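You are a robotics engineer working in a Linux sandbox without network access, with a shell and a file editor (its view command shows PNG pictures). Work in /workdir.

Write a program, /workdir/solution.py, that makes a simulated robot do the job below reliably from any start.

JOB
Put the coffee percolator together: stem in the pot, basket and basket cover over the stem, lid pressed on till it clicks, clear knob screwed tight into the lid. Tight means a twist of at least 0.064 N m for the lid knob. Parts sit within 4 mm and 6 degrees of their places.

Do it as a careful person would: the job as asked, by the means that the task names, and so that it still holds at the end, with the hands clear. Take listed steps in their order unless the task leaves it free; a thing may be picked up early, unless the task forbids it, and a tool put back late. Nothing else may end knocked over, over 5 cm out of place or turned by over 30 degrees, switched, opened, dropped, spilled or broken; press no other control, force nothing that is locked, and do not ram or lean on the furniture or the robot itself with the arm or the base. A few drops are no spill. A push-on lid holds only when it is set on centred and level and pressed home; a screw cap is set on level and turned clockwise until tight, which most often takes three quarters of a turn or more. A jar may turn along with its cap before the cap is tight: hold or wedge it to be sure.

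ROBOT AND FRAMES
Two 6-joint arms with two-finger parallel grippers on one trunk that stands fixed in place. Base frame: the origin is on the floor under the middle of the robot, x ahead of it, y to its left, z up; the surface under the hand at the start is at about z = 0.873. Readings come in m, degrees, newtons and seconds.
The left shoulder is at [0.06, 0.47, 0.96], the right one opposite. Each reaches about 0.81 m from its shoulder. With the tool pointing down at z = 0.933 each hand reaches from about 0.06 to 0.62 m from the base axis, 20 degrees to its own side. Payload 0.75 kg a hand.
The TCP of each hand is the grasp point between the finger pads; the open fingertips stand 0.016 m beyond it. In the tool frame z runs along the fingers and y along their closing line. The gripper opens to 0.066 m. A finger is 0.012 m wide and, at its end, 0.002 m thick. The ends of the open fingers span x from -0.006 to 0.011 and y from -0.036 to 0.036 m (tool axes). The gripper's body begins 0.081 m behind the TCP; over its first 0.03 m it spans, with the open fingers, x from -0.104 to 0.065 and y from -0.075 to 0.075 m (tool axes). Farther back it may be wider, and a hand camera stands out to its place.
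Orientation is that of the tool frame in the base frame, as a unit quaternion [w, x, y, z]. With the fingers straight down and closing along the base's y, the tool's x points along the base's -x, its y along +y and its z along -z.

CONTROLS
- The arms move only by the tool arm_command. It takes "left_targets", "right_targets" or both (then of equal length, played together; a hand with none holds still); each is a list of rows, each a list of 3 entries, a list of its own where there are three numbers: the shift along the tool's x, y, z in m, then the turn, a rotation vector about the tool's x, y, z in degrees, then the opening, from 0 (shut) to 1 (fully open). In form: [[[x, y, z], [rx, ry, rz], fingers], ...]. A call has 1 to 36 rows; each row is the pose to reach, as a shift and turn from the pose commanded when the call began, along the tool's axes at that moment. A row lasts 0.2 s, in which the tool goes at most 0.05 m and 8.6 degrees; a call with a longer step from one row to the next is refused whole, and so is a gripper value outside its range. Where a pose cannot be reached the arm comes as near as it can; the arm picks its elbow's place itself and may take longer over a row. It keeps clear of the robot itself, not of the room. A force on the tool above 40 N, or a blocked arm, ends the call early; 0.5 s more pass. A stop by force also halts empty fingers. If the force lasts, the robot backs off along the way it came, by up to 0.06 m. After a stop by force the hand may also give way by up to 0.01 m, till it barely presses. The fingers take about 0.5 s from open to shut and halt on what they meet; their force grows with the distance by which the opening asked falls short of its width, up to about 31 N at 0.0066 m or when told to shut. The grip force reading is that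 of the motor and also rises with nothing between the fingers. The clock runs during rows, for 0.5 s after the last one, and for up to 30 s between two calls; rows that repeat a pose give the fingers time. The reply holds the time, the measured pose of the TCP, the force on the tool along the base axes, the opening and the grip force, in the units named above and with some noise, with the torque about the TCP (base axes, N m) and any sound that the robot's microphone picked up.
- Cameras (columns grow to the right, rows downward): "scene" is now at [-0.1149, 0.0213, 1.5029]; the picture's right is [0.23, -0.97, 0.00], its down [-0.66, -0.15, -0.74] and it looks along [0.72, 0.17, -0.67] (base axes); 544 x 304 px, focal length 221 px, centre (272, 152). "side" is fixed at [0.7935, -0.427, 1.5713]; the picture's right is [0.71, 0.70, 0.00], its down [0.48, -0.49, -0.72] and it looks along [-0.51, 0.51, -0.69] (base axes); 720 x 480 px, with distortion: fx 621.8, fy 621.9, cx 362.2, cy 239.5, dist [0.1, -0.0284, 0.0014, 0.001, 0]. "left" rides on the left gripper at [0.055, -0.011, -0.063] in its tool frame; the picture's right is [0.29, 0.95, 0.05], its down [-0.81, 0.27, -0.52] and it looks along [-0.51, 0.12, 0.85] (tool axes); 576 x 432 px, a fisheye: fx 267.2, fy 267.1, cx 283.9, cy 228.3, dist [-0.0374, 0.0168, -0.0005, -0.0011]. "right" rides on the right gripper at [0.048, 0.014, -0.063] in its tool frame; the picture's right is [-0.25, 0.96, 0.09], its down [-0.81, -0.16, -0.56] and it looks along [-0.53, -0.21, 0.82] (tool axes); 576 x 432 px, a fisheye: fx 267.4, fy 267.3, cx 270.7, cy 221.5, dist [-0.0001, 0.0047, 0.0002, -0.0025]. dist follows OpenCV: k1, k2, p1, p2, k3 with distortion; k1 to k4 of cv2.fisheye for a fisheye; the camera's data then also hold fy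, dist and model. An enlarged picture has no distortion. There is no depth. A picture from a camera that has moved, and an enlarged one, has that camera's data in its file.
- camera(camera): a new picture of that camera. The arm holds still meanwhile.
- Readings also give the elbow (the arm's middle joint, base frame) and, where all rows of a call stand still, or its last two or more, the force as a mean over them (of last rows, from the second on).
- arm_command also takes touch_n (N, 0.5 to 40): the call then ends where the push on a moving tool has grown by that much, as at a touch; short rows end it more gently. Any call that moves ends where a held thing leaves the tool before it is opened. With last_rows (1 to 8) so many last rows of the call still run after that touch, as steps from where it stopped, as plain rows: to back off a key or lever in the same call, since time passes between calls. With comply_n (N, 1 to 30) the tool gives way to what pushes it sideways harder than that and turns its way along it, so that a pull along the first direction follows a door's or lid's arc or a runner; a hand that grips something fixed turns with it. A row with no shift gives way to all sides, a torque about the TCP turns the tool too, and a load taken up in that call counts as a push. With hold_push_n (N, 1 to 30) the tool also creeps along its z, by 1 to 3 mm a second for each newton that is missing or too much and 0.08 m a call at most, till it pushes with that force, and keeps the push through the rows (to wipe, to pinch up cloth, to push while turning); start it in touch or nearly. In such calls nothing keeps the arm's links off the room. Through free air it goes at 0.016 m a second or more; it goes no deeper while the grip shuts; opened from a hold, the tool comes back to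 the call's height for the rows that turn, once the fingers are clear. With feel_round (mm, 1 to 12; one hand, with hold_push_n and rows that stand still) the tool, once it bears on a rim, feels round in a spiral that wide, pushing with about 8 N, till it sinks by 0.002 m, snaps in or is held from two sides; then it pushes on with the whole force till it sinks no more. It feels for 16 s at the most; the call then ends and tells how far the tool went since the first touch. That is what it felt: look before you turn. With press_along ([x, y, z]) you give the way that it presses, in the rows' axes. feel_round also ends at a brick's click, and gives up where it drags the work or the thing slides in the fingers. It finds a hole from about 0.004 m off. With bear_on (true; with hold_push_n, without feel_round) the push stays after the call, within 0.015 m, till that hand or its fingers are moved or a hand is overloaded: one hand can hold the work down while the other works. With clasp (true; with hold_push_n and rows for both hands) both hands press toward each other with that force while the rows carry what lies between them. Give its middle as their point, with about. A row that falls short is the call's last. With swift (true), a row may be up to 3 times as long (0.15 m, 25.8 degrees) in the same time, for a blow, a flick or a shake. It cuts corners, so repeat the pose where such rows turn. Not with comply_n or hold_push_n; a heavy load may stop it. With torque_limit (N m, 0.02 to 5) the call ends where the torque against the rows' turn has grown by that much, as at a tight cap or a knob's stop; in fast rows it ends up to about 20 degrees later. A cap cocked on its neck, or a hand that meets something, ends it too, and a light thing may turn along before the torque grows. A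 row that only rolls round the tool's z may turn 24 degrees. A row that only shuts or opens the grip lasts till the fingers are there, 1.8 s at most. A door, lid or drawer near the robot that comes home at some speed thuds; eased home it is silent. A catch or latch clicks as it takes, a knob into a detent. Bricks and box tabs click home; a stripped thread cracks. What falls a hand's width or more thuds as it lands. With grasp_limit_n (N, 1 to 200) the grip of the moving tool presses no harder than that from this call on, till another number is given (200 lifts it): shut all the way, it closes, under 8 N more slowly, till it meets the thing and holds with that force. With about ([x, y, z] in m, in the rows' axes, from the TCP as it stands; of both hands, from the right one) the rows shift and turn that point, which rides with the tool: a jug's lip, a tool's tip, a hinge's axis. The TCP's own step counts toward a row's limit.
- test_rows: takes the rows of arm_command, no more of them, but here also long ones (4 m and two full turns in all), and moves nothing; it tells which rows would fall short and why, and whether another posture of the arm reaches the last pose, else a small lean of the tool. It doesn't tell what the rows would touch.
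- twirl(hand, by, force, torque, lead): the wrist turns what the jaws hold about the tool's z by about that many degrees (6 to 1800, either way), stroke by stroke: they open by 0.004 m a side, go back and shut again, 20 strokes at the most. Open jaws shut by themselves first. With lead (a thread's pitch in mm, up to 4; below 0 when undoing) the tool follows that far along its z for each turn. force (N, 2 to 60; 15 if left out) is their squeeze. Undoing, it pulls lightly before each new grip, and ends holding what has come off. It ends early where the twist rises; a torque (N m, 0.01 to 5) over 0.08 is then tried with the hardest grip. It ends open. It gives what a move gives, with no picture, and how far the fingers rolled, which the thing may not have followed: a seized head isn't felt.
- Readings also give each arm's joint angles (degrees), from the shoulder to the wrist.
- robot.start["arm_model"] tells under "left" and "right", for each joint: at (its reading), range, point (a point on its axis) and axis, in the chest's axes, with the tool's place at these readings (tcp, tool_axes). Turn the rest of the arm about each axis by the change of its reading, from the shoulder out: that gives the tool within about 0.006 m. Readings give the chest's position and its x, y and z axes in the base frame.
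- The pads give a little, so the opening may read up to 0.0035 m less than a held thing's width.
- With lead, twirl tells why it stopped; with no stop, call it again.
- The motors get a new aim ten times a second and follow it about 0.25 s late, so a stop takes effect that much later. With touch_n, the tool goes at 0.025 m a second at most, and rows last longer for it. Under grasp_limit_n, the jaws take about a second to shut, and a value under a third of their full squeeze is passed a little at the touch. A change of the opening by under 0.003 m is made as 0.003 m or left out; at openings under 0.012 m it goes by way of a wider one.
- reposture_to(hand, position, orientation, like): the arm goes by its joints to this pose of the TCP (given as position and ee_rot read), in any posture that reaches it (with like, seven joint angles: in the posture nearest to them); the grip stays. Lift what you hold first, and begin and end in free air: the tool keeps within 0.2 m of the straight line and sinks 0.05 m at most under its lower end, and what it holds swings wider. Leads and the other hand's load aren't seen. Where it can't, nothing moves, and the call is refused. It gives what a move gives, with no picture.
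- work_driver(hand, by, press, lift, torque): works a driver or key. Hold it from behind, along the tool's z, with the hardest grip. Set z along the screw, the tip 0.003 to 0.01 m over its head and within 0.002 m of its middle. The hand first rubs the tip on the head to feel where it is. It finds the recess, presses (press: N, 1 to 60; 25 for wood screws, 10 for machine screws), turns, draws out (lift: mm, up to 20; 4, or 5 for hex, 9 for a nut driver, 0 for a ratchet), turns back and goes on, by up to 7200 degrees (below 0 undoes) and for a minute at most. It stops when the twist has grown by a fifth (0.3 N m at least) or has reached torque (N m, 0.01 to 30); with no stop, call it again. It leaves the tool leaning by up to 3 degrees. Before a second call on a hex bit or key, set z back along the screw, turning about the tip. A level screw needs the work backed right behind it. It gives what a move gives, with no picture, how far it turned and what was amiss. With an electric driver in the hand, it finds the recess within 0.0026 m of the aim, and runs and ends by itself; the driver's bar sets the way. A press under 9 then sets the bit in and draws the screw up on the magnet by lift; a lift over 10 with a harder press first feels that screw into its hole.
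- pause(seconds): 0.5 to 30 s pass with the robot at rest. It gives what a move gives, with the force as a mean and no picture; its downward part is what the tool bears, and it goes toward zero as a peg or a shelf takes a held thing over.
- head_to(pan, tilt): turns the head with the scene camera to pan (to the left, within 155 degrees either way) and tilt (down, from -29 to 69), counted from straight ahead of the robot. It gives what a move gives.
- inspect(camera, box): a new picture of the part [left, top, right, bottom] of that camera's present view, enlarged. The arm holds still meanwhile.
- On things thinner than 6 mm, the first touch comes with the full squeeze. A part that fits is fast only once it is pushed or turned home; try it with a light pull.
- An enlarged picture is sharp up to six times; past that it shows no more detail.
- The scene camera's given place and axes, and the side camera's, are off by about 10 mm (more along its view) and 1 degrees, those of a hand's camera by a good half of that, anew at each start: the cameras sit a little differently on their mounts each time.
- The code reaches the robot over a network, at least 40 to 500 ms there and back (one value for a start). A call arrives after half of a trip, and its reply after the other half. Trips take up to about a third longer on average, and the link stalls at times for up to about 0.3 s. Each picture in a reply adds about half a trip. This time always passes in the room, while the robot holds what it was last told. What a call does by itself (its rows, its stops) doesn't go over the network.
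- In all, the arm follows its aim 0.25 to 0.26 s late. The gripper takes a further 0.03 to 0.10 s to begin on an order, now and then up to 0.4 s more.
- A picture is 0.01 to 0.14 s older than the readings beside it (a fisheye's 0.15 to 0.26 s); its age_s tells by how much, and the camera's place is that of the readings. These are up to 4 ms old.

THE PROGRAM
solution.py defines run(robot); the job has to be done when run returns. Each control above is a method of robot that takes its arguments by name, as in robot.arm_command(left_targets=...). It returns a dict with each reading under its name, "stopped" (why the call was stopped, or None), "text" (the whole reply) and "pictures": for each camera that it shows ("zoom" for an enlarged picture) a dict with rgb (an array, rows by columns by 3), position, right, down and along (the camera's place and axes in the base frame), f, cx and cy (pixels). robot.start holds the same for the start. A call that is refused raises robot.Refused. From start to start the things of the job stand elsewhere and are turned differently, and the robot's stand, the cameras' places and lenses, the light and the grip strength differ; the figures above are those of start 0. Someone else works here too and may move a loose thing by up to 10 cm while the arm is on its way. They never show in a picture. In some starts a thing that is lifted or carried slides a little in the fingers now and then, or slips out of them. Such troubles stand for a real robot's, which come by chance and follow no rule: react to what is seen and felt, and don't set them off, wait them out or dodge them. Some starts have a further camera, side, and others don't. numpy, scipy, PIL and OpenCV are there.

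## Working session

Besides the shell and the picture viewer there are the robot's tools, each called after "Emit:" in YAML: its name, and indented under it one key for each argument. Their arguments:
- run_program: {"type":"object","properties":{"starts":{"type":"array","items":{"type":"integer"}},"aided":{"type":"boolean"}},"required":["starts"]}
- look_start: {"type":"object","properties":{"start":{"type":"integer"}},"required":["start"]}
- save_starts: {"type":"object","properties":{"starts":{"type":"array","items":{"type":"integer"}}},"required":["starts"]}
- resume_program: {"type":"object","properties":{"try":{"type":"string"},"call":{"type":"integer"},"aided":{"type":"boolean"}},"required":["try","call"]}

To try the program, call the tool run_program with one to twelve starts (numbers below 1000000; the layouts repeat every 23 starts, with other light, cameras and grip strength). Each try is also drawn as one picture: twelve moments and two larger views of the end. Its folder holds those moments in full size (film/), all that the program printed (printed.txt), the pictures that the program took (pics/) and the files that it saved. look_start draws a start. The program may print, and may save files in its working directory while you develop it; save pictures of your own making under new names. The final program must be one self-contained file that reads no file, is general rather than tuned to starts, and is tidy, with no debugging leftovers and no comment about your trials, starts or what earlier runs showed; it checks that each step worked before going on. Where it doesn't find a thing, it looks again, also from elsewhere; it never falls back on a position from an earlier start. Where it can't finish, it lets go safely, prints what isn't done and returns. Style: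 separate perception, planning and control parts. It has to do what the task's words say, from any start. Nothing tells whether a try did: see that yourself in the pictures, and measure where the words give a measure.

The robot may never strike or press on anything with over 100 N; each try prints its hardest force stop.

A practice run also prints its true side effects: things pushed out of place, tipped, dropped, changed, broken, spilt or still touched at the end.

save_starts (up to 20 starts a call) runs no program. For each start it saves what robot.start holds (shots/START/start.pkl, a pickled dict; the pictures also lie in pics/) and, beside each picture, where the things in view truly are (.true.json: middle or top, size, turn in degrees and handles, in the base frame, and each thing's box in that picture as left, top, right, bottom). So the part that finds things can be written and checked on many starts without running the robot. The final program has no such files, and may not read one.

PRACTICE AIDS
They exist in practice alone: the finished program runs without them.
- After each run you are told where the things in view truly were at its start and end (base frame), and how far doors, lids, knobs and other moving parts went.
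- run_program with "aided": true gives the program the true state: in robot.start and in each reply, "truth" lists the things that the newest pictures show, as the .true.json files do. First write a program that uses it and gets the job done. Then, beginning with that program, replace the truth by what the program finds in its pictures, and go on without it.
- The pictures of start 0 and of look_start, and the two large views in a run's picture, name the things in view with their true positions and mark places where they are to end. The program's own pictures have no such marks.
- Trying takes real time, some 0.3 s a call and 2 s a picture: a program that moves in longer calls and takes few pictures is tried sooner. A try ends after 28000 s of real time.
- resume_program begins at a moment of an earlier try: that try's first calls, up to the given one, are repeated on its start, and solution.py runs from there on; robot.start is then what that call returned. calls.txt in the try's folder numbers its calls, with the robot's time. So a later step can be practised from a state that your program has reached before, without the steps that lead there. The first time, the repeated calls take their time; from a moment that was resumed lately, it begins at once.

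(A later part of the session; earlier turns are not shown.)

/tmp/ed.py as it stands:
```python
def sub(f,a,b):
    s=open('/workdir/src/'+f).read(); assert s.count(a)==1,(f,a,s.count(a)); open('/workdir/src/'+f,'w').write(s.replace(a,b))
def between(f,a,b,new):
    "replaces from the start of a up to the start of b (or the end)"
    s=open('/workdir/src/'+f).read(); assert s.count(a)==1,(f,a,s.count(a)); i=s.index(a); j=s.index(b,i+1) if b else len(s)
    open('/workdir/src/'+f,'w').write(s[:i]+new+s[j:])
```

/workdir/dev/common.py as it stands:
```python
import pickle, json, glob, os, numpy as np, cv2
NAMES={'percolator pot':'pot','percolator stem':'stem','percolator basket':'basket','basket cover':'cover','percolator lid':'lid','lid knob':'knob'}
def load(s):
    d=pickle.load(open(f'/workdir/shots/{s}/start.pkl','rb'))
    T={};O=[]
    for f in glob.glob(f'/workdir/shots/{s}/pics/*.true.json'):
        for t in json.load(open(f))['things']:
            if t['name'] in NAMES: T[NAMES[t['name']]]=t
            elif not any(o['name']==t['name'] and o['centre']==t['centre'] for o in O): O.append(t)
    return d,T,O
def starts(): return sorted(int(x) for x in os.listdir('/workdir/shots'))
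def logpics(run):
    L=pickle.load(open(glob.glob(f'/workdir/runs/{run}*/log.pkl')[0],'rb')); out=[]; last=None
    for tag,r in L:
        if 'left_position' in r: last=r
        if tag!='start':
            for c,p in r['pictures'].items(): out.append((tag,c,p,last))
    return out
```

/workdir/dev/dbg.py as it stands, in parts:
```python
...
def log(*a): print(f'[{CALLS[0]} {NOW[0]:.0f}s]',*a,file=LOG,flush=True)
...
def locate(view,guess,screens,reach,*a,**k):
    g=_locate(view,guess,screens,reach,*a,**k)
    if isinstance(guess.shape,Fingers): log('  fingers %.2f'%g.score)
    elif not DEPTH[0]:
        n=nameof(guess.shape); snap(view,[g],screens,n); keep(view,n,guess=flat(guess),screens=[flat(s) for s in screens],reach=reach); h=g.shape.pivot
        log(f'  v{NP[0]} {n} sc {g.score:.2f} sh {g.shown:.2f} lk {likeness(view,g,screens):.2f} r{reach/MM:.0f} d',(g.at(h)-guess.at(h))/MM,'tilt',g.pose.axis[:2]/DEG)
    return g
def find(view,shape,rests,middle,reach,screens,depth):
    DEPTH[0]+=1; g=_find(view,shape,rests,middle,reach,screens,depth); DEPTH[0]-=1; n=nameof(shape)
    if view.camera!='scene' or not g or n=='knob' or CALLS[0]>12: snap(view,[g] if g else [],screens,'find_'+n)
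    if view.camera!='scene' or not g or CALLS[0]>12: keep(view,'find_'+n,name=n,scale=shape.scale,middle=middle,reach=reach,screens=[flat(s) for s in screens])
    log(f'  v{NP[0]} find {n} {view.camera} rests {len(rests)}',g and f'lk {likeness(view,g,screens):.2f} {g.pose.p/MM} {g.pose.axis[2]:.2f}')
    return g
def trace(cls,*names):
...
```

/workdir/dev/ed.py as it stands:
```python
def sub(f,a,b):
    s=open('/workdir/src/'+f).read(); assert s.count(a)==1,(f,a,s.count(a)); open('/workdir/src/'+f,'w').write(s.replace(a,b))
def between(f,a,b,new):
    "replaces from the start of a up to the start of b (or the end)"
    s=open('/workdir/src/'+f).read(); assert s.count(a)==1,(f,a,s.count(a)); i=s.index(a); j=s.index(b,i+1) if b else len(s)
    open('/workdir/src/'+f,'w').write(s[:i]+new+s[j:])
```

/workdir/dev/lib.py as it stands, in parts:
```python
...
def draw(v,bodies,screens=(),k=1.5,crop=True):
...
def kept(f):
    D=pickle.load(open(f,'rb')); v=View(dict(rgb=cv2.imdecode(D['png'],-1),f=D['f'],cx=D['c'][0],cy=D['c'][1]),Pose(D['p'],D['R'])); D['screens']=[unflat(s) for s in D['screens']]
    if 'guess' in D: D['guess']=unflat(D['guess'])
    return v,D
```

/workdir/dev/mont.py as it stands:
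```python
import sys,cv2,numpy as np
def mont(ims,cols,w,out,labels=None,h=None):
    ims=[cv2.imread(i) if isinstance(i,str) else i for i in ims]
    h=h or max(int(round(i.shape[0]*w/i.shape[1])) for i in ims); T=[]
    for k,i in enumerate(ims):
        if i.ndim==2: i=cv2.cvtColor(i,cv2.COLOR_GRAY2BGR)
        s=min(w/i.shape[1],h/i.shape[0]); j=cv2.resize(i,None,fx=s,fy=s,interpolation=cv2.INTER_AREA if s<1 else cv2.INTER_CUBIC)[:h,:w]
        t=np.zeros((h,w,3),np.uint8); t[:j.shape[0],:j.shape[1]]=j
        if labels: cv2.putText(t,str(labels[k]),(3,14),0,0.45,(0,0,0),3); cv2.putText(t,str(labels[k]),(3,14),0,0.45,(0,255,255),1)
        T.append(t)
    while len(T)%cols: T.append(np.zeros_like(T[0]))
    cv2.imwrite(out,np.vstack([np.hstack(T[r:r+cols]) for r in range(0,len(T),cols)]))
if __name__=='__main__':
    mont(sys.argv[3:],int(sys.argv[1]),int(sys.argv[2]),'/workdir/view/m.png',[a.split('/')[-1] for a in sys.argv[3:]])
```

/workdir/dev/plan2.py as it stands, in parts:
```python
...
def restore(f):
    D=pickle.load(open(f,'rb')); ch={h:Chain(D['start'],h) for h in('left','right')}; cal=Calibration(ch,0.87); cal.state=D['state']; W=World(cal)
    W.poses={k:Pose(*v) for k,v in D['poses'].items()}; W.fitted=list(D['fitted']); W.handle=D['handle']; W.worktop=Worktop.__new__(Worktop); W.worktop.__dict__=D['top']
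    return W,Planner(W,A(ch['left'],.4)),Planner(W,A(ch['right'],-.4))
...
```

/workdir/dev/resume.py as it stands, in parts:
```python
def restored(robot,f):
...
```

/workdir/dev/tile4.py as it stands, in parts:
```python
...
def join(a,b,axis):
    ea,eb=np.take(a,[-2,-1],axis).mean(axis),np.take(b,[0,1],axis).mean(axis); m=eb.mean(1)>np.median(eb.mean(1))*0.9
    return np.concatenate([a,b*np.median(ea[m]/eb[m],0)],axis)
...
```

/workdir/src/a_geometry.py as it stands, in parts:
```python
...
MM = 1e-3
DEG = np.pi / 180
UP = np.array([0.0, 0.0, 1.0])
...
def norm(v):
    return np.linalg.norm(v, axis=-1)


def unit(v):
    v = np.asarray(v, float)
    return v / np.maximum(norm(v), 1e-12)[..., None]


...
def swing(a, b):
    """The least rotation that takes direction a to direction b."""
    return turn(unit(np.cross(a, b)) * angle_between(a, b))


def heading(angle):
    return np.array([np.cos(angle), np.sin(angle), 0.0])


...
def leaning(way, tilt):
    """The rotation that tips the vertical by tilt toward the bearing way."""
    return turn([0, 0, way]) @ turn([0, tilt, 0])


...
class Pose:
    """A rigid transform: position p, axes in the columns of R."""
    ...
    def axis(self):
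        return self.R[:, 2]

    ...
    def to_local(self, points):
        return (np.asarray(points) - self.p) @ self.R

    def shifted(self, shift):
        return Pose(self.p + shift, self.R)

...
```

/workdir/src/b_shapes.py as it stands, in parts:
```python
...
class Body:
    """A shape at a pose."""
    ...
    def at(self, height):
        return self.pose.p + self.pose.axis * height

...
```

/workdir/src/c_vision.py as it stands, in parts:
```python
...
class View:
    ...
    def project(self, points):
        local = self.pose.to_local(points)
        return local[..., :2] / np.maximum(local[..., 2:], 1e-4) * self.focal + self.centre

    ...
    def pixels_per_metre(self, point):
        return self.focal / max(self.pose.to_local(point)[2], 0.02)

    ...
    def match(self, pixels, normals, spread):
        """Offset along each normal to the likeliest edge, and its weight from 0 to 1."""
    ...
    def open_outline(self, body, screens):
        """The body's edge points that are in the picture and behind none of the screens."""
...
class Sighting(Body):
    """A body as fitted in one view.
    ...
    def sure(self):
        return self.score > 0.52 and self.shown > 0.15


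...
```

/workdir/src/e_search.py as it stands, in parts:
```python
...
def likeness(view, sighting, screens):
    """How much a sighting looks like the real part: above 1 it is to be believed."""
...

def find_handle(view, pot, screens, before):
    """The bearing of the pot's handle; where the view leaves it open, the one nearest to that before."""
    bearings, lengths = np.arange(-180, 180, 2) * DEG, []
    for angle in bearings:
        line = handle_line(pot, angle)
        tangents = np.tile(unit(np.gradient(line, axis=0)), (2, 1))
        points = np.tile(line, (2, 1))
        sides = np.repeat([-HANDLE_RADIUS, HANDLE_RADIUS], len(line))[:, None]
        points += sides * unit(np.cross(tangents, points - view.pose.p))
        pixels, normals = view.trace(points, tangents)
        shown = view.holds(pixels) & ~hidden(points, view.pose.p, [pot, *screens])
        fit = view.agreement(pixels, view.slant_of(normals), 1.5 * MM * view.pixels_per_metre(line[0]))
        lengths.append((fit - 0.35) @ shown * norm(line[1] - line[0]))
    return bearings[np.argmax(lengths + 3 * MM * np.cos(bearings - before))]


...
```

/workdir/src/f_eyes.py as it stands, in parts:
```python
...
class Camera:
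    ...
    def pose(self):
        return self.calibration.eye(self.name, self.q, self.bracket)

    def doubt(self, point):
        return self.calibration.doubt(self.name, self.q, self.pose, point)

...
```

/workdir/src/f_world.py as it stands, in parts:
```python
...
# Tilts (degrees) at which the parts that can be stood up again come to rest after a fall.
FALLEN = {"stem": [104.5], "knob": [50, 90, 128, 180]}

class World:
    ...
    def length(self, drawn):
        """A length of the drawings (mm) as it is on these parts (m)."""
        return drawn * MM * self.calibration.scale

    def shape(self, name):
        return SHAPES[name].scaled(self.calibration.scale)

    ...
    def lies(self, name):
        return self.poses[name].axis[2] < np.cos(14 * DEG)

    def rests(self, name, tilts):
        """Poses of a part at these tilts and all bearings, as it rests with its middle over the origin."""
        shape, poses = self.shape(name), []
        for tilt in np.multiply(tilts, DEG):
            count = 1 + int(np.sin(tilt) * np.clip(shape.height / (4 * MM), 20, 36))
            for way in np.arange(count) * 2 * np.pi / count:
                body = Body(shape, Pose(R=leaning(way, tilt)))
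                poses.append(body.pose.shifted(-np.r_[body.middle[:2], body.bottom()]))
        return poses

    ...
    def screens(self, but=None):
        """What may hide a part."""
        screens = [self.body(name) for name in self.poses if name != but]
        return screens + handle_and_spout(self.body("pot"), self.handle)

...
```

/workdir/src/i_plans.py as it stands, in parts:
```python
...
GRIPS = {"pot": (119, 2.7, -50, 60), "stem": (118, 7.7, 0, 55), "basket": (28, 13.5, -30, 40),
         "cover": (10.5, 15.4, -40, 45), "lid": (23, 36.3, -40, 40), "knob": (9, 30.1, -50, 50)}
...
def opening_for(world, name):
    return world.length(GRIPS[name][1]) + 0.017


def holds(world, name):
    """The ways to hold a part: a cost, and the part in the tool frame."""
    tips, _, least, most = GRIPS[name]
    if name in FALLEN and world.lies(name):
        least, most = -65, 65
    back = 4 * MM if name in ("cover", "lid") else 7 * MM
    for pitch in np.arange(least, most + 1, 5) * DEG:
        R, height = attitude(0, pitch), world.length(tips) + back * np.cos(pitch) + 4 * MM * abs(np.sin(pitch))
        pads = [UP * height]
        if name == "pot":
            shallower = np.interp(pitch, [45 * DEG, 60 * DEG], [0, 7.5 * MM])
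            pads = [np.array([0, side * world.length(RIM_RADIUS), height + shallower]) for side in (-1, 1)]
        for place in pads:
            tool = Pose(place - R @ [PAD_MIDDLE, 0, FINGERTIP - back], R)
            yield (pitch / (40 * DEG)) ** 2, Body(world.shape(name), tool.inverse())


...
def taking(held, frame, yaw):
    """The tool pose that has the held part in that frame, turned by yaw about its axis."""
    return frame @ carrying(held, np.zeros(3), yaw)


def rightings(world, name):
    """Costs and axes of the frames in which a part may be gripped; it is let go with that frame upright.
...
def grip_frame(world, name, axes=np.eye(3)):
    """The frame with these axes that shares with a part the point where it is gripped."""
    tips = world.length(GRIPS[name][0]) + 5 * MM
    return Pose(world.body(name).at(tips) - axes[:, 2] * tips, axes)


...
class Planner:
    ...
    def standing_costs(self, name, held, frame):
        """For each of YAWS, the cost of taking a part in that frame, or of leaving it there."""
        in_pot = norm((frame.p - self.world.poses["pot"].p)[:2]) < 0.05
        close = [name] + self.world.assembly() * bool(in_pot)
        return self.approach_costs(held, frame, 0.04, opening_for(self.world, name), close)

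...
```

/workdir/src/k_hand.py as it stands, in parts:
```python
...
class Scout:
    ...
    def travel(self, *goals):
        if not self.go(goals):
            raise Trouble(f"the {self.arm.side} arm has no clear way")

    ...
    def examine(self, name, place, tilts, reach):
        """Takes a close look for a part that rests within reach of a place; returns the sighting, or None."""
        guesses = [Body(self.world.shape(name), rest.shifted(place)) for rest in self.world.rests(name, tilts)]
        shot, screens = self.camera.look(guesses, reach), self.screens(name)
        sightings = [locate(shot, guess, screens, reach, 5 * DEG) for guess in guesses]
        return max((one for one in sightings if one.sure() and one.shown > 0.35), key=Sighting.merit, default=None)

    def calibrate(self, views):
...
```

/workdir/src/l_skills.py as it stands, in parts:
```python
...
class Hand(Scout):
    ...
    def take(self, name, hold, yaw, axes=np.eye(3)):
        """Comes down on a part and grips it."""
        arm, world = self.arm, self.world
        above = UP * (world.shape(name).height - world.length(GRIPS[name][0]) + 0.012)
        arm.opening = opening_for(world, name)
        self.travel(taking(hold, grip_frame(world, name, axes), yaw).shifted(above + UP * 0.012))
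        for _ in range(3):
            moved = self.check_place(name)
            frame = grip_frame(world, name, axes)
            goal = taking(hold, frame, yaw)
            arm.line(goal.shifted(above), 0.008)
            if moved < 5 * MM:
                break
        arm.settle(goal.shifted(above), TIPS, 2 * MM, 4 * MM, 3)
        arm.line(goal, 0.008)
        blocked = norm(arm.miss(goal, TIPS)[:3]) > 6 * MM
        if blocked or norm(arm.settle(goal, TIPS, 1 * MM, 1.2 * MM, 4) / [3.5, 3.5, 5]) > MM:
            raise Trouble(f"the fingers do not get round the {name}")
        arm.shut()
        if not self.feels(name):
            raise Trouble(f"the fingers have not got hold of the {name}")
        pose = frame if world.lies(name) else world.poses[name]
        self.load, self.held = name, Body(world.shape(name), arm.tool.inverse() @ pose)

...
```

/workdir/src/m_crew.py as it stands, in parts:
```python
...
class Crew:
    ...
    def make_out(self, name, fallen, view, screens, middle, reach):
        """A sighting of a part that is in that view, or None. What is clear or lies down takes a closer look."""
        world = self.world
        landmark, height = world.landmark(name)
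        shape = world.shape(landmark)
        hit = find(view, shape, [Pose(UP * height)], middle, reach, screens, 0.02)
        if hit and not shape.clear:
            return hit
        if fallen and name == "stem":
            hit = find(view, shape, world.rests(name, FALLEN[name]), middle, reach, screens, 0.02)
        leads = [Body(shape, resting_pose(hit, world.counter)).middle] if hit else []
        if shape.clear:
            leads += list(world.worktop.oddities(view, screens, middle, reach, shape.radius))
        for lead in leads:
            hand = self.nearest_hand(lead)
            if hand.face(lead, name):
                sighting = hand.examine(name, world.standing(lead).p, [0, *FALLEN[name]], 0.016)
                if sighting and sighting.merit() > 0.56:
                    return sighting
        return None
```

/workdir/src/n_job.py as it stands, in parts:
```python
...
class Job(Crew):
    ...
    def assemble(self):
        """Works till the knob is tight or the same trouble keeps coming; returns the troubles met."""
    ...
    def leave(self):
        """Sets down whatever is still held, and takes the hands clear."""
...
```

```bash
cd /workdir && cat dev/resume.py dev/t_fall.py; ls runs/047_start151/state*; sed -n 1,40p dev/lib.py; sed -n 1,40p dev/plan2.py
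```

```text
def restored(robot,f):
    D=pickle.load(open(f,'rb')); robot.start={**D['start'],**{k:v for k,v in robot.start.items() if k!='pictures'},'pictures':{}}
    r=robot.pause(seconds=0.5); robot.start.update({k:v for k,v in r.items() if k!='pictures'}); CALLS[0]=D['calls']+1
    J=Job(Counting(robot)); c,W=J.calibration,J.world; c.state,c.covariance=D['state'].copy(),D['cov']
    c.prior=c.state.copy(); c.SPREAD=np.where(np.diag(D['cov'])**.5<0.98*c.SPREAD,0.02*c.SPREAD,c.SPREAD)
    W.poses={k:Pose(*v) for k,v in D['poses'].items()}; W.fitted=list(D['fitted']); W.handle=D['handle']; W.worktop=Worktop.__new__(Worktop); W.worktop.__dict__=D['top']
    for h,k in zip(J.hands,D['calibrated']): h.calibrated=k
    J.surveyed=J.first_view=True
    return J
def truth(robot,cam='scene'): return {NAMES[t['name']]:(t['centre'],t['tilt'],t['yaw']) for t in robot.camera(camera=cam)['truth'] if t['name'] in NAMES}
# dev only: lets a part fall again and again, and has it stood up
PARTS=['knob']*8; TILTS=(30,110); HEIGHT=(0.01,0.04)
def tell(robot,name):
    for t in robot.camera(camera='scene').get('truth',[]):
        if NAMES.get(t['name'])==name: log('  TRUTH',name,np.array(t['centre'])/MM,'tilt',t['tilt'],'yaw',t['yaw']); return t['centre'][2]>0.8
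    return True
def drop(s,rng):
    arm,name=s.arm,s.load; pilot=s.planner.pilot(arm.gap,s.held); spots=s.planner.spots(0.12); spots=spots[s.planner.reach(spots)<0.62]
    for _ in range(60000):
        b=Body(s.held.shape,Pose(R=leaning(rng.uniform(0,6.3),rng.uniform(*TILTS)*DEG)@turn(UP*rng.uniform(0,6.3))))
        tool=b.pose.shifted(rng.choice(spots)-np.r_[b.middle[:2],b.bottom()-rng.uniform(*HEIGHT)])@s.held.pose.inverse()
        if tool.axis[2]<0 and s.planner.strain(tool)<3 and pilot.clearance(tool)>0.008 and s.go([tool]): break
    log('DROP',name,s.held_pose().p/MM,s.held_pose().axis); arm.grip(arm.gap+0.025); s.lift(0.05); arm.grip(0); return tell(arm.robot,name)
def run(robot):
    rng=np.random.default_rng(int(abs(sum(robot.start['left_contact_force'])*1000+robot.start['left_position'][0]*1e6)))
    J=Job(Counting(robot)); J.survey(); J.surveyed=True; W=J.world; todo=list(PARTS); name=todo[0]; bad=0
    for _ in range(150):
        try:
            if J.upset: J.recover()
            elif J.missing: J.regain(min(J.missing))
            elif W.lies(name) or J.worker.planner.grip(name,W.poses[name].p)[0]>5:
                J.moved.clear()
                if not(J.relocate(name,W.poses['pot'].p) or any(J.relocate(o,W.poses['pot'].p) for o in W.crowding(name))): log('STUCK',name); break
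                tell(J.robot,name)
            elif not todo: break
            elif name!=todo[0]: name=todo[0]
            else:
                J.ready(J.worker).pick(name,J.worker.planner.grip(name,W.poses[name].p)[1]); todo.pop(0); J.upset=True; bad=0
                if not drop(J.worker,rng): break
        except Trouble as e:
            getattr(e,'seen',0) or log('TROUBLE',e); J.upset=True; bad+=1
            if isinstance(e,Missing): J.missing.add(e.name)
            if bad>5: break
    log('END')
runs/047_start151/state_c041.pkl
runs/047_start151/state_c053.pkl
runs/047_start151/state_c074.pkl
runs/047_start151/state_c089.pkl
runs/047_start151/state_c103.pkl
runs/047_start151/state_c123.pkl
runs/047_start151/state_c125.pkl
runs/047_start151/state_c136.pkl
runs/047_start151/state_c187.pkl
runs/047_start151/state_c192.pkl
runs/047_start151/state_c196.pkl
runs/047_start151/state_c201.pkl
runs/047_start151/state_c218.pkl
runs/047_start151/state_c224.pkl
runs/047_start151/state_c237.pkl
runs/047_start151/state_c241.pkl
runs/047_start151/state_c254.pkl
runs/047_start151/state_c258.pkl
runs/047_start151/state_c271.pkl
runs/047_start151/state_survey.pkl
import sys,glob,time,pickle; sys.path.insert(0,'/workdir/dev')
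for _f in sorted(glob.glob('/workdir/src/*.py')): exec(compile(open(_f).read(),_f,'exec'))
from common import load,starts,logpics,NAMES
from mont import mont
np.set_printoptions(precision=3,suppress=True,linewidth=200)
def draw(v,bodies,screens=(),k=1.5,crop=True):
    im=cv2.resize(np.ascontiguousarray(v.rgb[...,::-1]),None,fx=k,fy=k,interpolation=cv2.INTER_CUBIC); U=[]
    for b in bodies if isinstance(bodies,list) else [bodies]:
        P,T,_=v.open_outline(b,screens)
        if len(P)==0: continue
        u,n=v.trace(P,T); w=v.match(u,n,1.2)[1]; u=(u+.5)*k-.5; U.append(u)
        for i,x in enumerate(u): cv2.circle(im,tuple(np.rint(x*16).astype(int)),12,(0,0,255) if w[i]<0.4 else (0,255,255),-1,cv2.LINE_AA,4)
    if crop and U:
        u=np.vstack(U); a=np.maximum(u.min(0)-30,0).astype(int); b=np.maximum(u.max(0)+30,a+10).astype(int); im=im[a[1]:b[1],a[0]:b[0]]
    return im
def truebody(t,name,scale=1): return Body(SHAPES[name].scaled(scale),Pose(t['centre'][:2]+[(t['foot_top_z'][0]+t['foot_top_z'][1]+t['centre'][2])/3-SHAPES[name].height*scale/2]))
def truescale(T): return np.sum([T[k]['size'][2]+(T[k]['size'][1]+T[k]['size'][0] if k!='pot' else 0) for k in T])/np.sum([SHAPES[k].height+(4*SHAPES[k].radius if k!='pot' else 0) for k in T])
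def unflat(t):
    if t[0]=='block': b=Block.__new__(Block); b.planes=t[1]; return b
    return Body(SHAPES[t[0]].scaled(t[1]),Pose(t[2],t[3]))
def kept(f):
    D=pickle.load(open(f,'rb')); v=View(dict(rgb=cv2.imdecode(D['png'],-1),f=D['f'],cx=D['c'][0],cy=D['c'][1]),Pose(D['p'],D['R'])); D['screens']=[unflat(s) for s in D['screens']]
    if 'guess' in D: D['guess']=unflat(D['guess'])
    return v,D
from lib import *
class A:
    def __init__(s,ch,y): s.chain=ch; s.q=ch.inverse(Pose([0.28,y,1.15],attitude(0,0))); s.gap=0.04
def restore(f):
    D=pickle.load(open(f,'rb')); ch={h:Chain(D['start'],h) for h in('left','right')}; cal=Calibration(ch,0.87); cal.state=D['state']; W=World(cal)
    W.poses={k:Pose(*v) for k,v in D['poses'].items()}; W.fitted=list(D['fitted']); W.handle=D['handle']; W.worktop=Worktop.__new__(Worktop); W.worktop.__dict__=D['top']
    return W,Planner(W,A(ch['left'],.4)),Planner(W,A(ch['right'],-.4))
def pit(h): return round(np.arctan2(-h.pose.axis[0],-h.pose.axis[2])/DEG)
class Fake:
    "stands in for a Hand: does every move at once"
    def __init__(s,p,tag,o): s.planner,s.tag,s.o,s.W=p,tag,o,p.world; s.load=None; s.calibrated=tag=='L'; s.arm=p.arm
    def park(s): pass
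    def calibrate(s,n): s.calibrated=True
    def pick(s,k,g): s.load=k; s.h=g[0]; s.c=s.planner.grip(k)[0]; del s.W.poses[k]
    def set_down(s,sp): s.o.append(f'[{s.tag} {s.load} p{pit(s.h)} >{sp[0]:.2f},{sp[1]:.2f}]'); s.W.put(s.load,Pose(sp)); s.load=None
    def draw_pot(s,sp):
        c,g=s.planner.rim_grip(sp)
        if not g: raise Trouble('no rim grip')
        s.o.append(f"[{s.tag} pot c{c:.1f} {s.planner.reach(s.W.poses['pot'].p):.2f}>{s.planner.reach(sp):.2f} p{pit(g[0])}]"); s.W.put('pot',Pose(sp))
    def set_in(s,k): s.o.append(f'{k[:3]} c{s.c:.1f} p{pit(s.h)}'+(f' d{s.planner.fitting(k,s.h)[2]/MM:.0f}' if k=='basket' else ''))
    def press_home(s): return True
    def let_go(s,r): s.W.put(s.load,s.W.seat(s.load)); s.load=None
    def seated(s,k): return True
def simulate(W,L,R):
    o=[]; J=Job.__new__(Job); J.world=W; J.hands=J.worker,J.helper=[Fake(L,'L',o),Fake(R,'R',o)]; J.moved=[]
    for i in range(16):
        k=next((k for k in ORDER if k not in W.fitted),None)
        if k is None or k not in W.poses: break
        try:
            J.fetch(k)
            if J.worker.load: J.fit(k); W.fitted.append(k)
        except Trouble as e: o.append(f'FAIL {e}'); break
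    else: o.append('LOOP')
    return ' '.join(o)
if __name__=='__main__':
    for pat in sys.argv[1:]:
        for f in sorted(glob.glob(f'/workdir/runs/{pat}*/state_survey.pkl')):
            t=time.time(); print(f.split('/')[-2][4:],simulate(*restore(f)),round(time.time()-t))
```

```bash
cd /workdir && python3 - <<'EOF'
import cv2
a=cv2.imread('runs/047_start151/v042_find_basket.jpg'); print(a.shape)
import glob
b=cv2.imread(glob.glob('runs/047_start151/v058*.jpg')[0]); print(b.shape)
a=a[int(a.shape[0]*.3):, :int(a.shape[1]*.6)]
h=520
cv2.imwrite('view/tmp.jpg',cv2.hconcat([cv2.resize(x,(int(x.shape[1]*h/x.shape[0]),h)) for x in (a,b)]))
EOF
```

```text
(782, 1400, 3)
(864, 864, 3)
```

View /workdir/view/tmp.jpg

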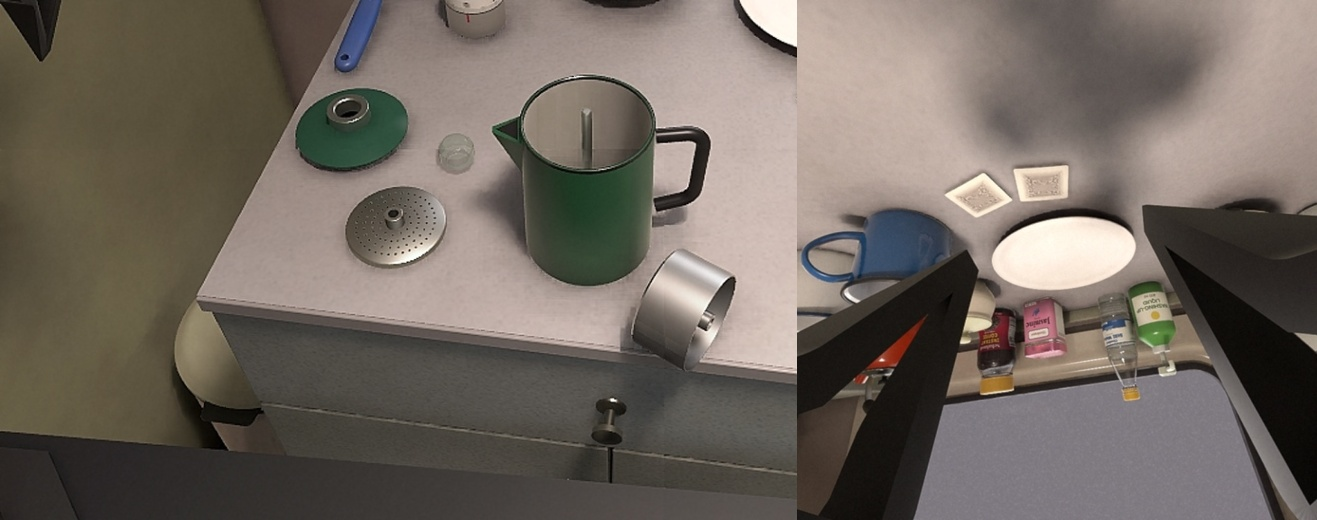

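```bash
cd /workdir/dev && python3 - <<'EOF'
from ed import *
sub('f_world.py','FALLEN = {"stem": [104.5], "knob"','FALLEN = {"stem": [104.5], "basket": [90], "knob"')
sub('f_world.py','count = 1 + int(np.sin(tilt) * np.clip(shape.height / (4 * MM), 20, 36))','count = 1 + int(np.sin(tilt) * np.clip(shape.radius / MM, 20, 36))')
sub('i_plans.py','    if name in FALLEN and world.lies(name):\n','    if name in ("stem", "knob") and world.lies(name):\n')
sub('m_crew.py','        if fallen and name == "stem":\n','        if fallen and name in FALLEN and not shape.clear:\n')
sub('l_skills.py','''        """Comes down on a part and grips it."""
        arm, world = self.arm, self.world
        above = UP * (world.shape(name).height - world.length(GRIPS[name][0]) + 0.012)
        arm.opening = opening_for(world, name)
        self.travel(taking(hold, grip_frame(world, name, axes), yaw).shifted(above + UP * 0.012))
''','''        """Comes down on a part, or into the basket by its opening, and grips it."""
        arm, world = self.arm, self.world
        outward = axes[:, 2] if name == "basket" else UP
        above = outward * (world.shape(name).height - world.length(GRIPS[name][0]) + 0.012)
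        arm.opening = opening_for(world, name)
        self.travel(taking(hold, grip_frame(world, name, axes), yaw).shifted(above + outward * 0.012))
''')
EOF
cat > lb.py <<'EOF'
from plan2 import *
W,L,R=restore('/workdir/runs/047_start151/state_c136.pkl')
for f in sorted(glob.glob('/workdir/runs/047_start151/v*find_basket.pkl'))[:12]:
    v,D=kept(f); t=time.time()
    g=find(v,W.shape('basket'),W.rests('basket',[90]),D['middle'],D['reach'],D['screens'],0.02)
    print(f[-22:],np.round(D['middle'],2),g and (g.middle,g.pose.axis,round(g.score,2),round(likeness(v,g,D['screens']),2)),round(time.time()-t,1))
EOF
python3 lb.py
```

```text
1/v041_find_basket.pkl [0.29 0.   0.87] (array([ 0.277, -0.034,  0.911]), array([-0.478, -0.878,  0.003]), np.float64(0.97), np.float64(1.57)) 10.4
1/v042_find_basket.pkl [0.45 0.05 0.87] (array([ 0.275, -0.036,  0.912]), array([ 0.491,  0.871, -0.002]), np.float64(0.93), np.float64(1.46)) 43.9
1/v043_find_basket.pkl [0.49 0.08 0.87] None 8.4
1/v044_find_basket.pkl [ 0.47 -0.04  0.87] None 9.2
1/v045_find_basket.pkl [0.32 0.12 0.87] (array([ 0.278, -0.036,  0.911]), array([-0.538, -0.843,  0.007]), np.float64(0.9), np.float64(1.44)) 9.1
1/v046_find_basket.pkl [ 0.33 -0.04  0.87] (array([ 0.278, -0.035,  0.911]), array([-0.481, -0.876,  0.003]), np.float64(0.91), np.float64(1.44)) 9.5
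1/v047_find_basket.pkl [ 0.39 -0.16  0.87] (array([ 0.267, -0.275,  0.913]), array([-0.998,  0.055, -0.033]), np.float64(0.55), np.float64(1.13)) 9.8
1/v048_find_basket.pkl [0.6  0.   0.87] None 8.7
1/v049_find_basket.pkl [0.53 0.21 0.87] None 9.4
1/v050_find_basket.pkl [0.37 0.29 0.87] None 8.9
1/v058_find_basket.pkl [ 0.56 -0.13  0.87] None 8.6
1/v059_find_basket.pkl [0.64 0.13 0.87] None 9.2
```

```bash
cd /workdir/dev && cat > lb2.py <<'EOF'
from plan2 import *
W,L,R=restore('/workdir/runs/047_start151/state_c136.pkl'); sh=W.shape('basket'); ims=[]
for f in sorted(glob.glob('/workdir/runs/047_start151/v*basket.pkl')):
    n=int(f.split('/')[-1][1:4])
    if n<41: continue
    v,D=kept(f); mid=np.array([.278,-.035,.911])
    if not v.holds(v.project(mid),20): continue
    S=W.screens('basket'); o=[]
    for s in (1,-1):
        ax=s*np.array([-.48,-.877,0]); b=Body(sh,Pose(mid-ax*sh.height/2,swing(UP,ax)))
        g=locate(v,b,S,0.01,5*DEG); P,T,_=v.open_outline(g,S); o.append(f'{g.score:.2f} sh {g.shown:.2f} n {len(P)} ev {(v.match(*v.trace(P,T),1.2)[1]-.5).sum():.0f}')
        if len(ims)<10 and n in(41,42,45,51,57): ims.append(draw(v,g,S))
    print(n,v.size,'px/mm %.1f'%(v.pixels_per_metre(mid)*MM),'facing %.2f'%(unit(v.pose.p-mid)@[-.48,-.877,0]),o)
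cv2.imwrite('/workdir/view/tmp.jpg',cv2.vconcat([cv2.hconcat([cv2.resize(i,(260,260)) for i in ims[k::2]]) for k in (0,1)]))
EOF
python3 lb2.py; sed -n '/^class Shape/,/^SHAPES/p' ../src/b_shapes.py
```

```text
41 [576 576] px/mm 1.4 facing -0.31 ['0.97 sh 1.00 n 166 ev 79', '0.80 sh 1.00 n 417 ev 127']
42 [1088  608] px/mm 1.1 facing 0.23 ['0.91 sh 1.00 n 418 ev 171', '0.93 sh 1.00 n 176 ev 76']
44 [576 576] px/mm 1.1 facing -0.77 ['0.95 sh 0.57 n 106 ev 47', '0.66 sh 0.50 n 249 ev 37']
45 [576 576] px/mm 0.8 facing -0.83 ['0.91 sh 0.72 n 137 ev 56', '0.64 sh 0.74 n 374 ev 49']
46 [576 576] px/mm 1.1 facing -0.65 ['0.91 sh 1.00 n 176 ev 72', '0.68 sh 1.00 n 479 ev 85']
51 [576 576] px/mm 3.7 facing 0.32 ['0.86 sh 0.90 n 374 ev 132', '0.91 sh 1.00 n 163 ev 67']
54 [576 576] px/mm 5.6 facing 0.00 ['0.86 sh 0.50 n 82 ev 31', '0.86 sh 0.50 n 81 ev 31']
57 [576 576] px/mm 5.0 facing 0.10 ['0.97 sh 0.17 n 69 ev 31', '0.96 sh 0.43 n 69 ev 31']
60 [576 576] px/mm 2.1 facing -0.42 ['0.64 sh 0.45 n 80 ev 7', '0.60 sh 0.71 n 304 ev 34']
63 [576 576] px/mm 2.1 facing -0.73 ['0.98 sh 0.64 n 117 ev 55', '0.58 sh 0.58 n 284 ev 22']
64 [576 576] px/mm 2.3 facing -0.49 ['0.96 sh 0.72 n 127 ev 59', '0.57 sh 0.65 n 279 ev 20']
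69 [576 576] px/mm 1.0 facing -0.30 ['0.95 sh 1.00 n 170 ev 78', '0.85 sh 1.00 n 419 ev 147']
70 [1088  608] px/mm 1.1 facing 0.23 ['0.90 sh 1.00 n 418 ev 171', '0.93 sh 1.00 n 176 ev 76']
72 [576 576] px/mm 1.1 facing -0.77 ['0.94 sh 0.57 n 105 ev 47', '0.67 sh 0.50 n 247 ev 40']
73 [576 576] px/mm 0.8 facing -0.83 ['0.91 sh 0.84 n 157 ev 64', '0.65 sh 0.83 n 415 ev 56']
77 [1088  608] px/mm 1.1 facing 0.23 ['0.91 sh 1.00 n 418 ev 171', '0.93 sh 1.00 n 176 ev 76']
79 [576 576] px/mm 1.1 facing -0.77 ['0.95 sh 0.57 n 105 ev 48', '0.67 sh 0.50 n 249 ev 37']
80 [576 576] px/mm 0.8 facing -0.83 ['0.90 sh 0.84 n 158 ev 63', '0.65 sh 0.83 n 419 ev 55']
83 [1088  608] px/mm 1.1 facing 0.23 ['0.90 sh 1.00 n 418 ev 170', '0.93 sh 1.00 n 176 ev 76']
85 [576 576] px/mm 1.1 facing -0.77 ['0.96 sh 0.57 n 104 ev 49', '0.67 sh 0.49 n 245 ev 39']
86 [576 576] px/mm 0.8 facing -0.83 ['0.90 sh 0.86 n 160 ev 64', '0.65 sh 0.84 n 422 ev 59']
89 [1088  608] px/mm 1.1 facing 0.23 ['0.90 sh 1.00 n 418 ev 170', '0.93 sh 1.00 n 176 ev 76']
91 [576 576] px/mm 1.1 facing -0.77 ['0.96 sh 0.57 n 105 ev 48', '0.67 sh 0.50 n 251 ev 40']
92 [576 576] px/mm 0.8 facing -0.84 ['0.91 sh 0.84 n 158 ev 64', '0.65 sh 0.83 n 419 ev 59']
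class Shape:
    """A solid of revolution about z, its foot at z = 0.

    profile: corners (radius, height) in mm; rings: the corners that show as circles;
    sides: the corners that begin a face with a visible limb; pivot: height of its plainest ring.
    """

    def __init__(self, profile, rings, sides, pivot, clear=False, scale=1.0):
        self.drawing = (profile, rings, sides, pivot, clear)
        self.profile = np.array(profile, float) * MM * scale
        self.rings, self.sides, self.clear, self.scale = rings, sides, clear, scale
        self.pivot = pivot * MM * scale
        self.radius, self.height = self.profile.max(axis=0)

    def scaled(self, scale):
        return Shape(*self.drawing, scale)

    def outline(self, eye):
        """Points and tangents of the edges that show from the eye (all in the shape's frame)."""
        points, tangents = [], []
        for r, z in self.profile[self.rings]:
            a = np.linspace(0, 2 * np.pi, int(np.clip(3 * r / MM, 30, 120)), endpoint=False)
            points.append(np.c_[r * np.cos(a), r * np.sin(a), z + 0 * a])
            tangents.append(np.c_[-np.sin(a), np.cos(a), 0 * a])
        for i in self.sides:
            (r0, z0), (r1, z1) = self.profile[i:i + 2]
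            cosine = (r0 + (r1 - r0) / (z1 - z0) * (eye[2] - z0)) / max(norm(eye[:2]), 1e-9)
            if abs(cosine) < 0.95:
                count = int(np.clip(np.hypot(z1 - z0, r1 - r0) / (1.5 * MM), 3, 50))
                for a in bearing(eye) + np.array([-1, 1]) * np.arccos(cosine):
                    foot, span = heading(a) * r0 + UP * z0, heading(a) * (r1 - r0) + UP * (z1 - z0)
                    points.append(foot + np.outer((np.arange(count) + 0.5) / count, span))
                    tangents.append(np.tile(unit(span), (count, 1)))
        points, tangents = np.vstack(points), np.vstack(tangents)
        shown = ~self.hides(points, eye)
        return points[shown], tangents[shown]

    def hides(self, points, eye):
        """Which of the points this solid hides from the eye."""
        hidden = np.zeros(len(points), bool)
        if self.clear:
            return hidden
        length, ray = norm(eye - points), unit(eye - points)
        rr = (ray[:, :2] ** 2).sum(1)
        rp = (ray[:, :2] * points[:, :2]).sum(1)
        pp = (points[:, :2] ** 2).sum(1)
        with np.errstate(all="ignore"):
            for (r0, z0), (r1, z1) in zip(self.profile[:-1], self.profile[1:]):
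                if z0 == z1:
                    t = (z0 - points[:, 2]) / ray[:, 2]
                    hits = [(t, (np.sqrt(rr * t * t + 2 * rp * t + pp) - r0) / (r1 - r0))]
                else:
                    slope = (r1 - r0) / (z1 - z0)
                    m, n = r0 + slope * (points[:, 2] - z0), slope * ray[:, 2]
                    a, b, c = rr - n * n, rp - m * n, pp - m * m
                    roots = [(sign * np.sqrt(b * b - a * c) - b) / a for sign in (-1, 1)]
                    hits = [(t, (points[:, 2] + t * ray[:, 2] - z0) / (z1 - z0)) for t in roots]
                for t, share in hits:
                    hidden |= (t > 0.35 * MM) & (t < length) & (share >= 0) & (share <= 1)
        return hidden


SHAPES = {
```

View /workdir/view/tmp.jpg

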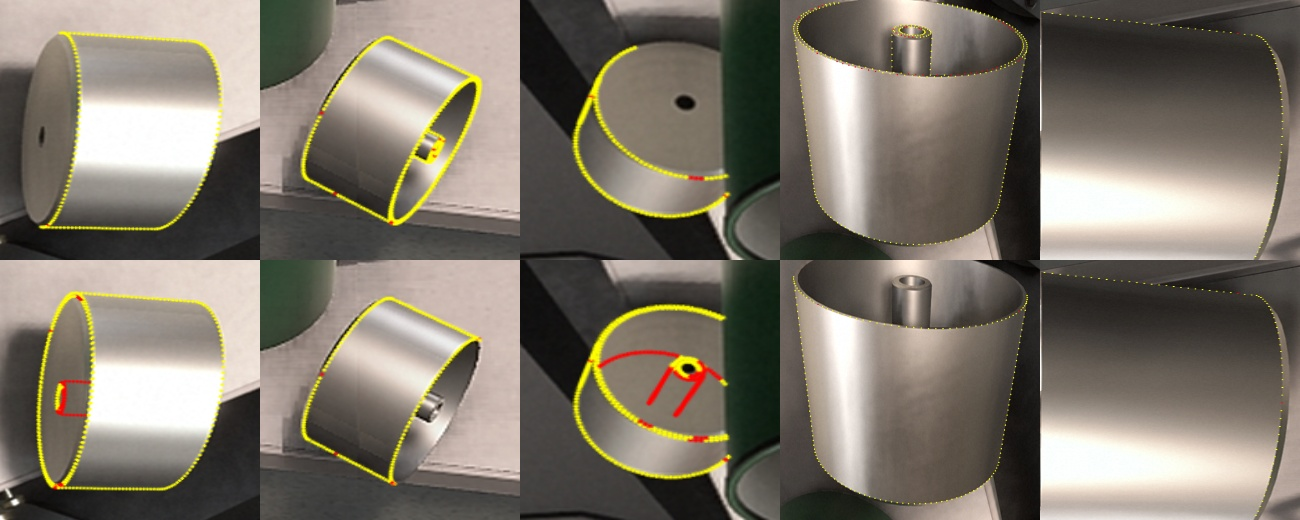

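```bash
cd /workdir/dev && grep -n "def top" -A4 ../src/b_shapes.py && python3 - <<'EOF'
from ed import *
sub('e_search.py','''def find_handle(''','''def right_way_round(view, basket, screens):
    """The sighting of a basket on its side, with the open end where the tube shows; None if that is in doubt."""
    ends = [basket.pose, Pose(basket.at(basket.shape.height), basket.pose.R * [1, -1, -1])]
    away, facing = sorted(ends, key=lambda end: end.axis @ (view.pose.p - basket.middle))
    points, tangents, _ = view.open_outline(Body(basket.shape, facing), screens)
    tube = (abs(tangents @ facing.axis) > 0.9) & (norm(facing.to_local(points)[:, :2]) < 0.01)
    if tube.sum() < 8 or basket.score < 0.7:
        return None
    basket.pose = facing if view.match(*view.trace(points[tube], tangents[tube]), 2)[1].mean() > 0.35 else away
    return basket


def find_handle(''')
sub('k_hand.py','''        return max((one for one in sightings if one.sure() and one.shown > 0.35), key=Sighting.merit, default=None)
''','''        best = max((one for one in sightings if one.sure() and one.shown > 0.35), key=Sighting.merit, default=None)
        return right_way_round(shot, best, screens) if best and name == "basket" and best.pose.axis[2] < 0.5 else best
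''')
sub('k_hand.py','''        return right_way_round(shot, best, screens) if best and name == "basket" and best.pose.axis[2] < 0.5 else best
''','''        if best and name == "basket" and best.pose.axis[2] < 0.5:
            return right_way_round(shot, best, screens)
        return best
''')
EOF
cat > lb2.py <<'EOF'
from plan2 import *
W,L,R=restore('/workdir/runs/047_start151/state_c136.pkl'); sh=W.shape('basket'); ims=[]
for f in sorted(glob.glob('/workdir/runs/047_start151/v*basket.pkl')):
    n=int(f.split('/')[-1][1:4])
    if n<41 or n>73: continue
    v,D=kept(f); mid=np.array([.278,-.035,.911])
    if not v.holds(v.project(mid),20): continue
    S=W.screens('basket'); o=[]; M=v.match; last=[0]
    def m(*a): r=M(*a); last[0]=(len(r[1]),round(float(r[1].mean()),2)); return r
    v.match=m
    for s in (1,-1):
        ax=s*np.array([-.48,-.877,0]); b=Body(sh,Pose(mid-ax*sh.height/2,swing(UP,ax)))
        g=right_way_round(v,locate(v,b,S,0.01,5*DEG),S); o.append(g and (round(float(g.pose.axis@[-.48,-.877,0]),2),last[0]))
    print(n,'px/mm %.1f'%(v.pixels_per_metre(mid)*MM),'facing %.2f'%(unit(v.pose.p-mid)@[-.48,-.877,0]),o)
# feasibility
for pos in ([.278,-.035],[.4,-.15],[.5,.05],[.33,.2]):
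    W.poses.pop('cover',0); o=[]
    for way in range(0,360,30):
        W.poses['basket']=Pose(np.r_[pos,W.counter+sh.radius]-heading(way*DEG)*sh.height/2,leaning(way*DEG,90*DEG))
        o.append('/'.join('%.0f'%min(p.standing_costs('basket',h,grip_frame(W,'basket',rightings(W,'basket')[0][1])).min() for _,h in holds(W,'basket')) for p in (L,R)))
    print(pos,o)
EOF
python3 lb2.py
```

```text
101:    def top(self):
102-        return self.at(self.shape.height)
103-
104-    def extent(self):
105-        """Some points that span the body."""
41 px/mm 1.4 facing -0.31 [(1.0, (12, 0.03)), (1.0, (14, 0.07))]
42 px/mm 1.1 facing 0.23 [(1.0, (10, 0.96)), (1.0, (10, 0.96))]
44 px/mm 1.1 facing -0.77 [(1.0, (28, 0.02)), None]
45 px/mm 0.8 facing -0.83 [(1.0, (56, 0.12)), None]
46 px/mm 1.1 facing -0.65 [(1.0, (44, 0.06)), None]
51 px/mm 3.7 facing 0.32 [(1.0, (12, 0.99)), (1.0, (12, 0.92))]
54 px/mm 5.6 facing 0.00 [None, None]
57 px/mm 5.0 facing 0.10 [None, None]
60 px/mm 2.1 facing -0.42 [None, None]
63 px/mm 2.1 facing -0.73 [(1.0, (37, 0.12)), None]
64 px/mm 2.3 facing -0.49 [(1.0, (25, 0.06)), None]
69 px/mm 1.0 facing -0.30 [(1.0, (12, 0.09)), (1.0, (14, 0.1))]
70 px/mm 1.1 facing 0.23 [(1.0, (10, 0.96)), (1.0, (10, 0.96))]
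72 px/mm 1.1 facing -0.77 [(1.0, (28, 0.01)), None]
73 px/mm 0.8 facing -0.83 [(1.0, (56, 0.12)), None]
[0.278, -0.035] ['inf/inf', 'inf/inf', 'inf/inf', 'inf/inf', '2/6', '0/0', '0/0', '2/0', 'inf/2', 'inf/0', 'inf/0', 'inf/inf']
[0.4, -0.15] ['inf/inf', 'inf/inf', 'inf/inf', 'inf/inf', 'inf/inf', '1/0', 'inf/0', 'inf/1', 'inf/1', 'inf/0', 'inf/1', 'inf/6']
[0.5, 0.05] ['inf/inf', 'inf/inf', '7/inf', '1/inf', 'inf/inf', 'inf/inf', 'inf/inf', 'inf/inf', 'inf/inf', 'inf/1', 'inf/inf', 'inf/inf']
[0.33, 0.2] ['2/inf', 'inf/inf', '0/inf', '0/inf', '1/inf', '1/inf', '0/inf', '0/1', 'inf/inf', 'inf/inf', 'inf/inf', 'inf/inf']
```

```bash
cd /workdir/dev && python3 - <<'EOF'
from ed import *
sub('e_search.py','Pose(basket.at(basket.shape.height), ','Pose(basket.top, ')
EOF
cat > t_res.py <<'EOF'
def run(robot):
    J=restored(robot,'/workdir/runs/047_start151/state_c136.pkl'); J.missing={'basket'}; J.fallen={'basket'}; J.moved=['pot']
    t=J.assemble(); J.leave(); log('END',t)
EOF
cd ..; dev/mk.sh dev/dbg.py dev/t_full.py dev/resume.py dev/t_res.py
```

```text
2583 solution.py
```

Emit:
resume_program:
  try: "047_start151"
  call: 136

```text
start 151: the program ran to its end; ended at 1309 s after 188 calls; force stops 0; side effects: none; picture: runs/048_start151/film.png
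truly, at the start (base frame, m): percolator pot middle [0.496, -0.05, 0.939], turned -75.0 degrees; percolator stem middle [0.363, 0.243, 0.943], turned 66.0 degrees; percolator basket middle [0.33, -0.113, 0.893], turned 173.0 degrees; basket cover middle [0.36, 0.081, 0.88], turned -65.0 degrees; percolator lid middle [0.474, 0.282, 0.887], turned 101.0 degrees; lid knob middle [0.447, 0.177, 0.885], turned -39.0 degrees; tea bag middle [0.575, -0.168, 0.873]; tea bag middle [0.568, -0.232, 0.873]; utensil drawer middle [0.444, 0.012, 0.74], slid to 0.0 (shut 0.0, open 0.36); dial middle [0.65, 0.197, 0.918], turned to 0.0 degrees (shut 0.0, open 355.0)
truly, at the end (base frame, m): percolator pot middle [0.377, 0.036, 0.939], turned -81.0 degrees; percolator stem middle [0.373, 0.05, 0.947], turned 45.0 degrees; percolator basket middle [0.282, -0.033, 0.91], turned 152.0 degrees; basket cover middle [0.535, 0.135, 0.88], turned 85.0 degrees; percolator lid middle [0.474, 0.282, 0.887], turned 101.0 degrees; lid knob middle [0.447, 0.177, 0.885], turned -39.0 degrees; enamel mug middle [0.578, -0.341, 0.911], turned -150.0 degrees; enamel mug middle [0.601, -0.479, 0.911], turned -133.0 degrees; tea bag middle [0.568, -0.232, 0.873]
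truly, parts that move: utensil drawer slides from 0 (shut) to 360 (open) mm: 0 at the start, 0 to 0 on the way, 0 at the end; dial turns from 0 (shut) to 355 (open) degrees: 0 at the start, 0 to 0 on the way, 0 at the end
```

```bash
cd /workdir && grep -vE "settle|FACE|fingers" runs/048_start151/log.txt | cut -c1-150 | head -30
```

```text
[140 0s] SEEK  basket True
[144 365s]   v1 find basket left rests 1 None
[144 365s]   v2 find basket left rests 37 lk 1.54 [288.1 -13.6 910.5] 0.00
[146 380s]   v3 examine basket None
[152 399s]   v4 find basket scene rests 1 None
[152 399s]   v5 find basket scene rests 37 lk 1.47 [264.3 -56.  912. ] -0.00
[154 439s]   v6 examine basket None
[156 453s]   v7 find basket left rests 1 None
[156 453s]   v8 find basket left rests 37 None
[158 467s]   v9 find basket left rests 1 None
[158 467s]   v10 find basket left rests 37 None
[160 482s]   v11 find basket left rests 1 None
[160 482s]   v12 find basket left rests 37 lk 1.46 [290.3 -16.6 910.8] 0.01
[162 498s]   v13 examine basket None
[164 510s]   v14 find basket left rests 1 None
[164 510s]   v15 find basket left rests 37 lk 1.55 [289.1 -13.7 910.8] -0.00
[166 523s]   v16 examine basket None
[168 534s]   v17 find basket left rests 1 None
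[168 534s]   v18 find basket left rests 37 None
[171 555s]   v19 find basket left rests 1 None
[171 555s]   v20 find basket left rests 37 None
[173 569s]   v21 find basket left rests 1 None
[173 569s]   v22 find basket left rests 37 None
[175 582s]   v23 find basket left rests 1 None
[175 582s]   v24 find basket left rests 37 None
[176 597s] CALIBRATE right 4
[182 609s]   v25 basket sc 0.21 sh 0.77 lk 0.31 r50 d [ 7.  45.1 21.9] tilt [-1.6  0. ]
[183 609s]   v26 cover sc 0.80 sh 0.75 lk 1.37 r50 d [-8.4 -8.6 -9.3] tilt [3.7 0.6]
[186 622s]   v27 pot sc 0.78 sh 0.74 lk 1.21 r22 d [12.9 -1.2  6.2] tilt [-1.5 -1.5]
[187 622s]   v28 basket sc 0.18 sh 0.64 lk 0.30 r15 d [ 21.9 -19.7   7.4] tilt [-0.6  1.4]
```

```bash
cd /workdir && python3 - <<'EOF'
import cv2,glob
F=sorted(glob.glob('runs/048_start151/v*exam_basket.jpg'))[:5]
cv2.imwrite('view/tmp.jpg',cv2.hconcat([cv2.resize(cv2.imread(f),(260,260)) for f in F]))
EOF
grep -E "examine|TROUBLE|RELOC|END" runs/048_start151/log.txt | cut -c1-170 | tail -22
```

```text
[166 523s]   v16 examine basket None
[202 714s]   v35 examine basket sc 0.57 sh 0.88 [362.   55.8 939.9] tilt 2 way 160
[204 714s] TROUBLE the basket is not where it was expected
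[208 738s]   v38 examine basket None
[210 758s]   v39 examine basket sc 0.55 sh 1.00 [ 372.2   50.1 1029.5] tilt 29 way 62
[212 758s] TROUBLE the basket is not where it was expected
[224 838s]   v46 examine basket None
[230 879s]   v51 examine basket None
[234 898s] TROUBLE the basket is not where it was expected
[240 918s]   v56 examine basket None
[247 971s]   v59 examine basket None
[253 1010s]   v64 examine basket None
[267 1044s] TROUBLE the fingers have not got hold of the basket
[269 1049s] RELOCATE  basket [369.4  46.  869.4]
[269 1049s] RELOCATE  cover [369.4  46.  869.4]
[289 1117s] TROUBLE the basket is not where it was expected
[301 1189s]   v78 examine basket None
[311 1251s] TROUBLE the basket is not where it was expected
[315 1263s]   v88 examine basket None
[317 1282s]   v89 examine basket sc 0.56 sh 0.87 [361.7  56.7 942.2] tilt 6 way -126
[320 1294s] TROUBLE the basket is not where it was expected
[324 1308s] END ['the basket is not where it was expected', 'the basket is not where it was expected', 'the basket is not where it was expected', 'the fingers have not go
```

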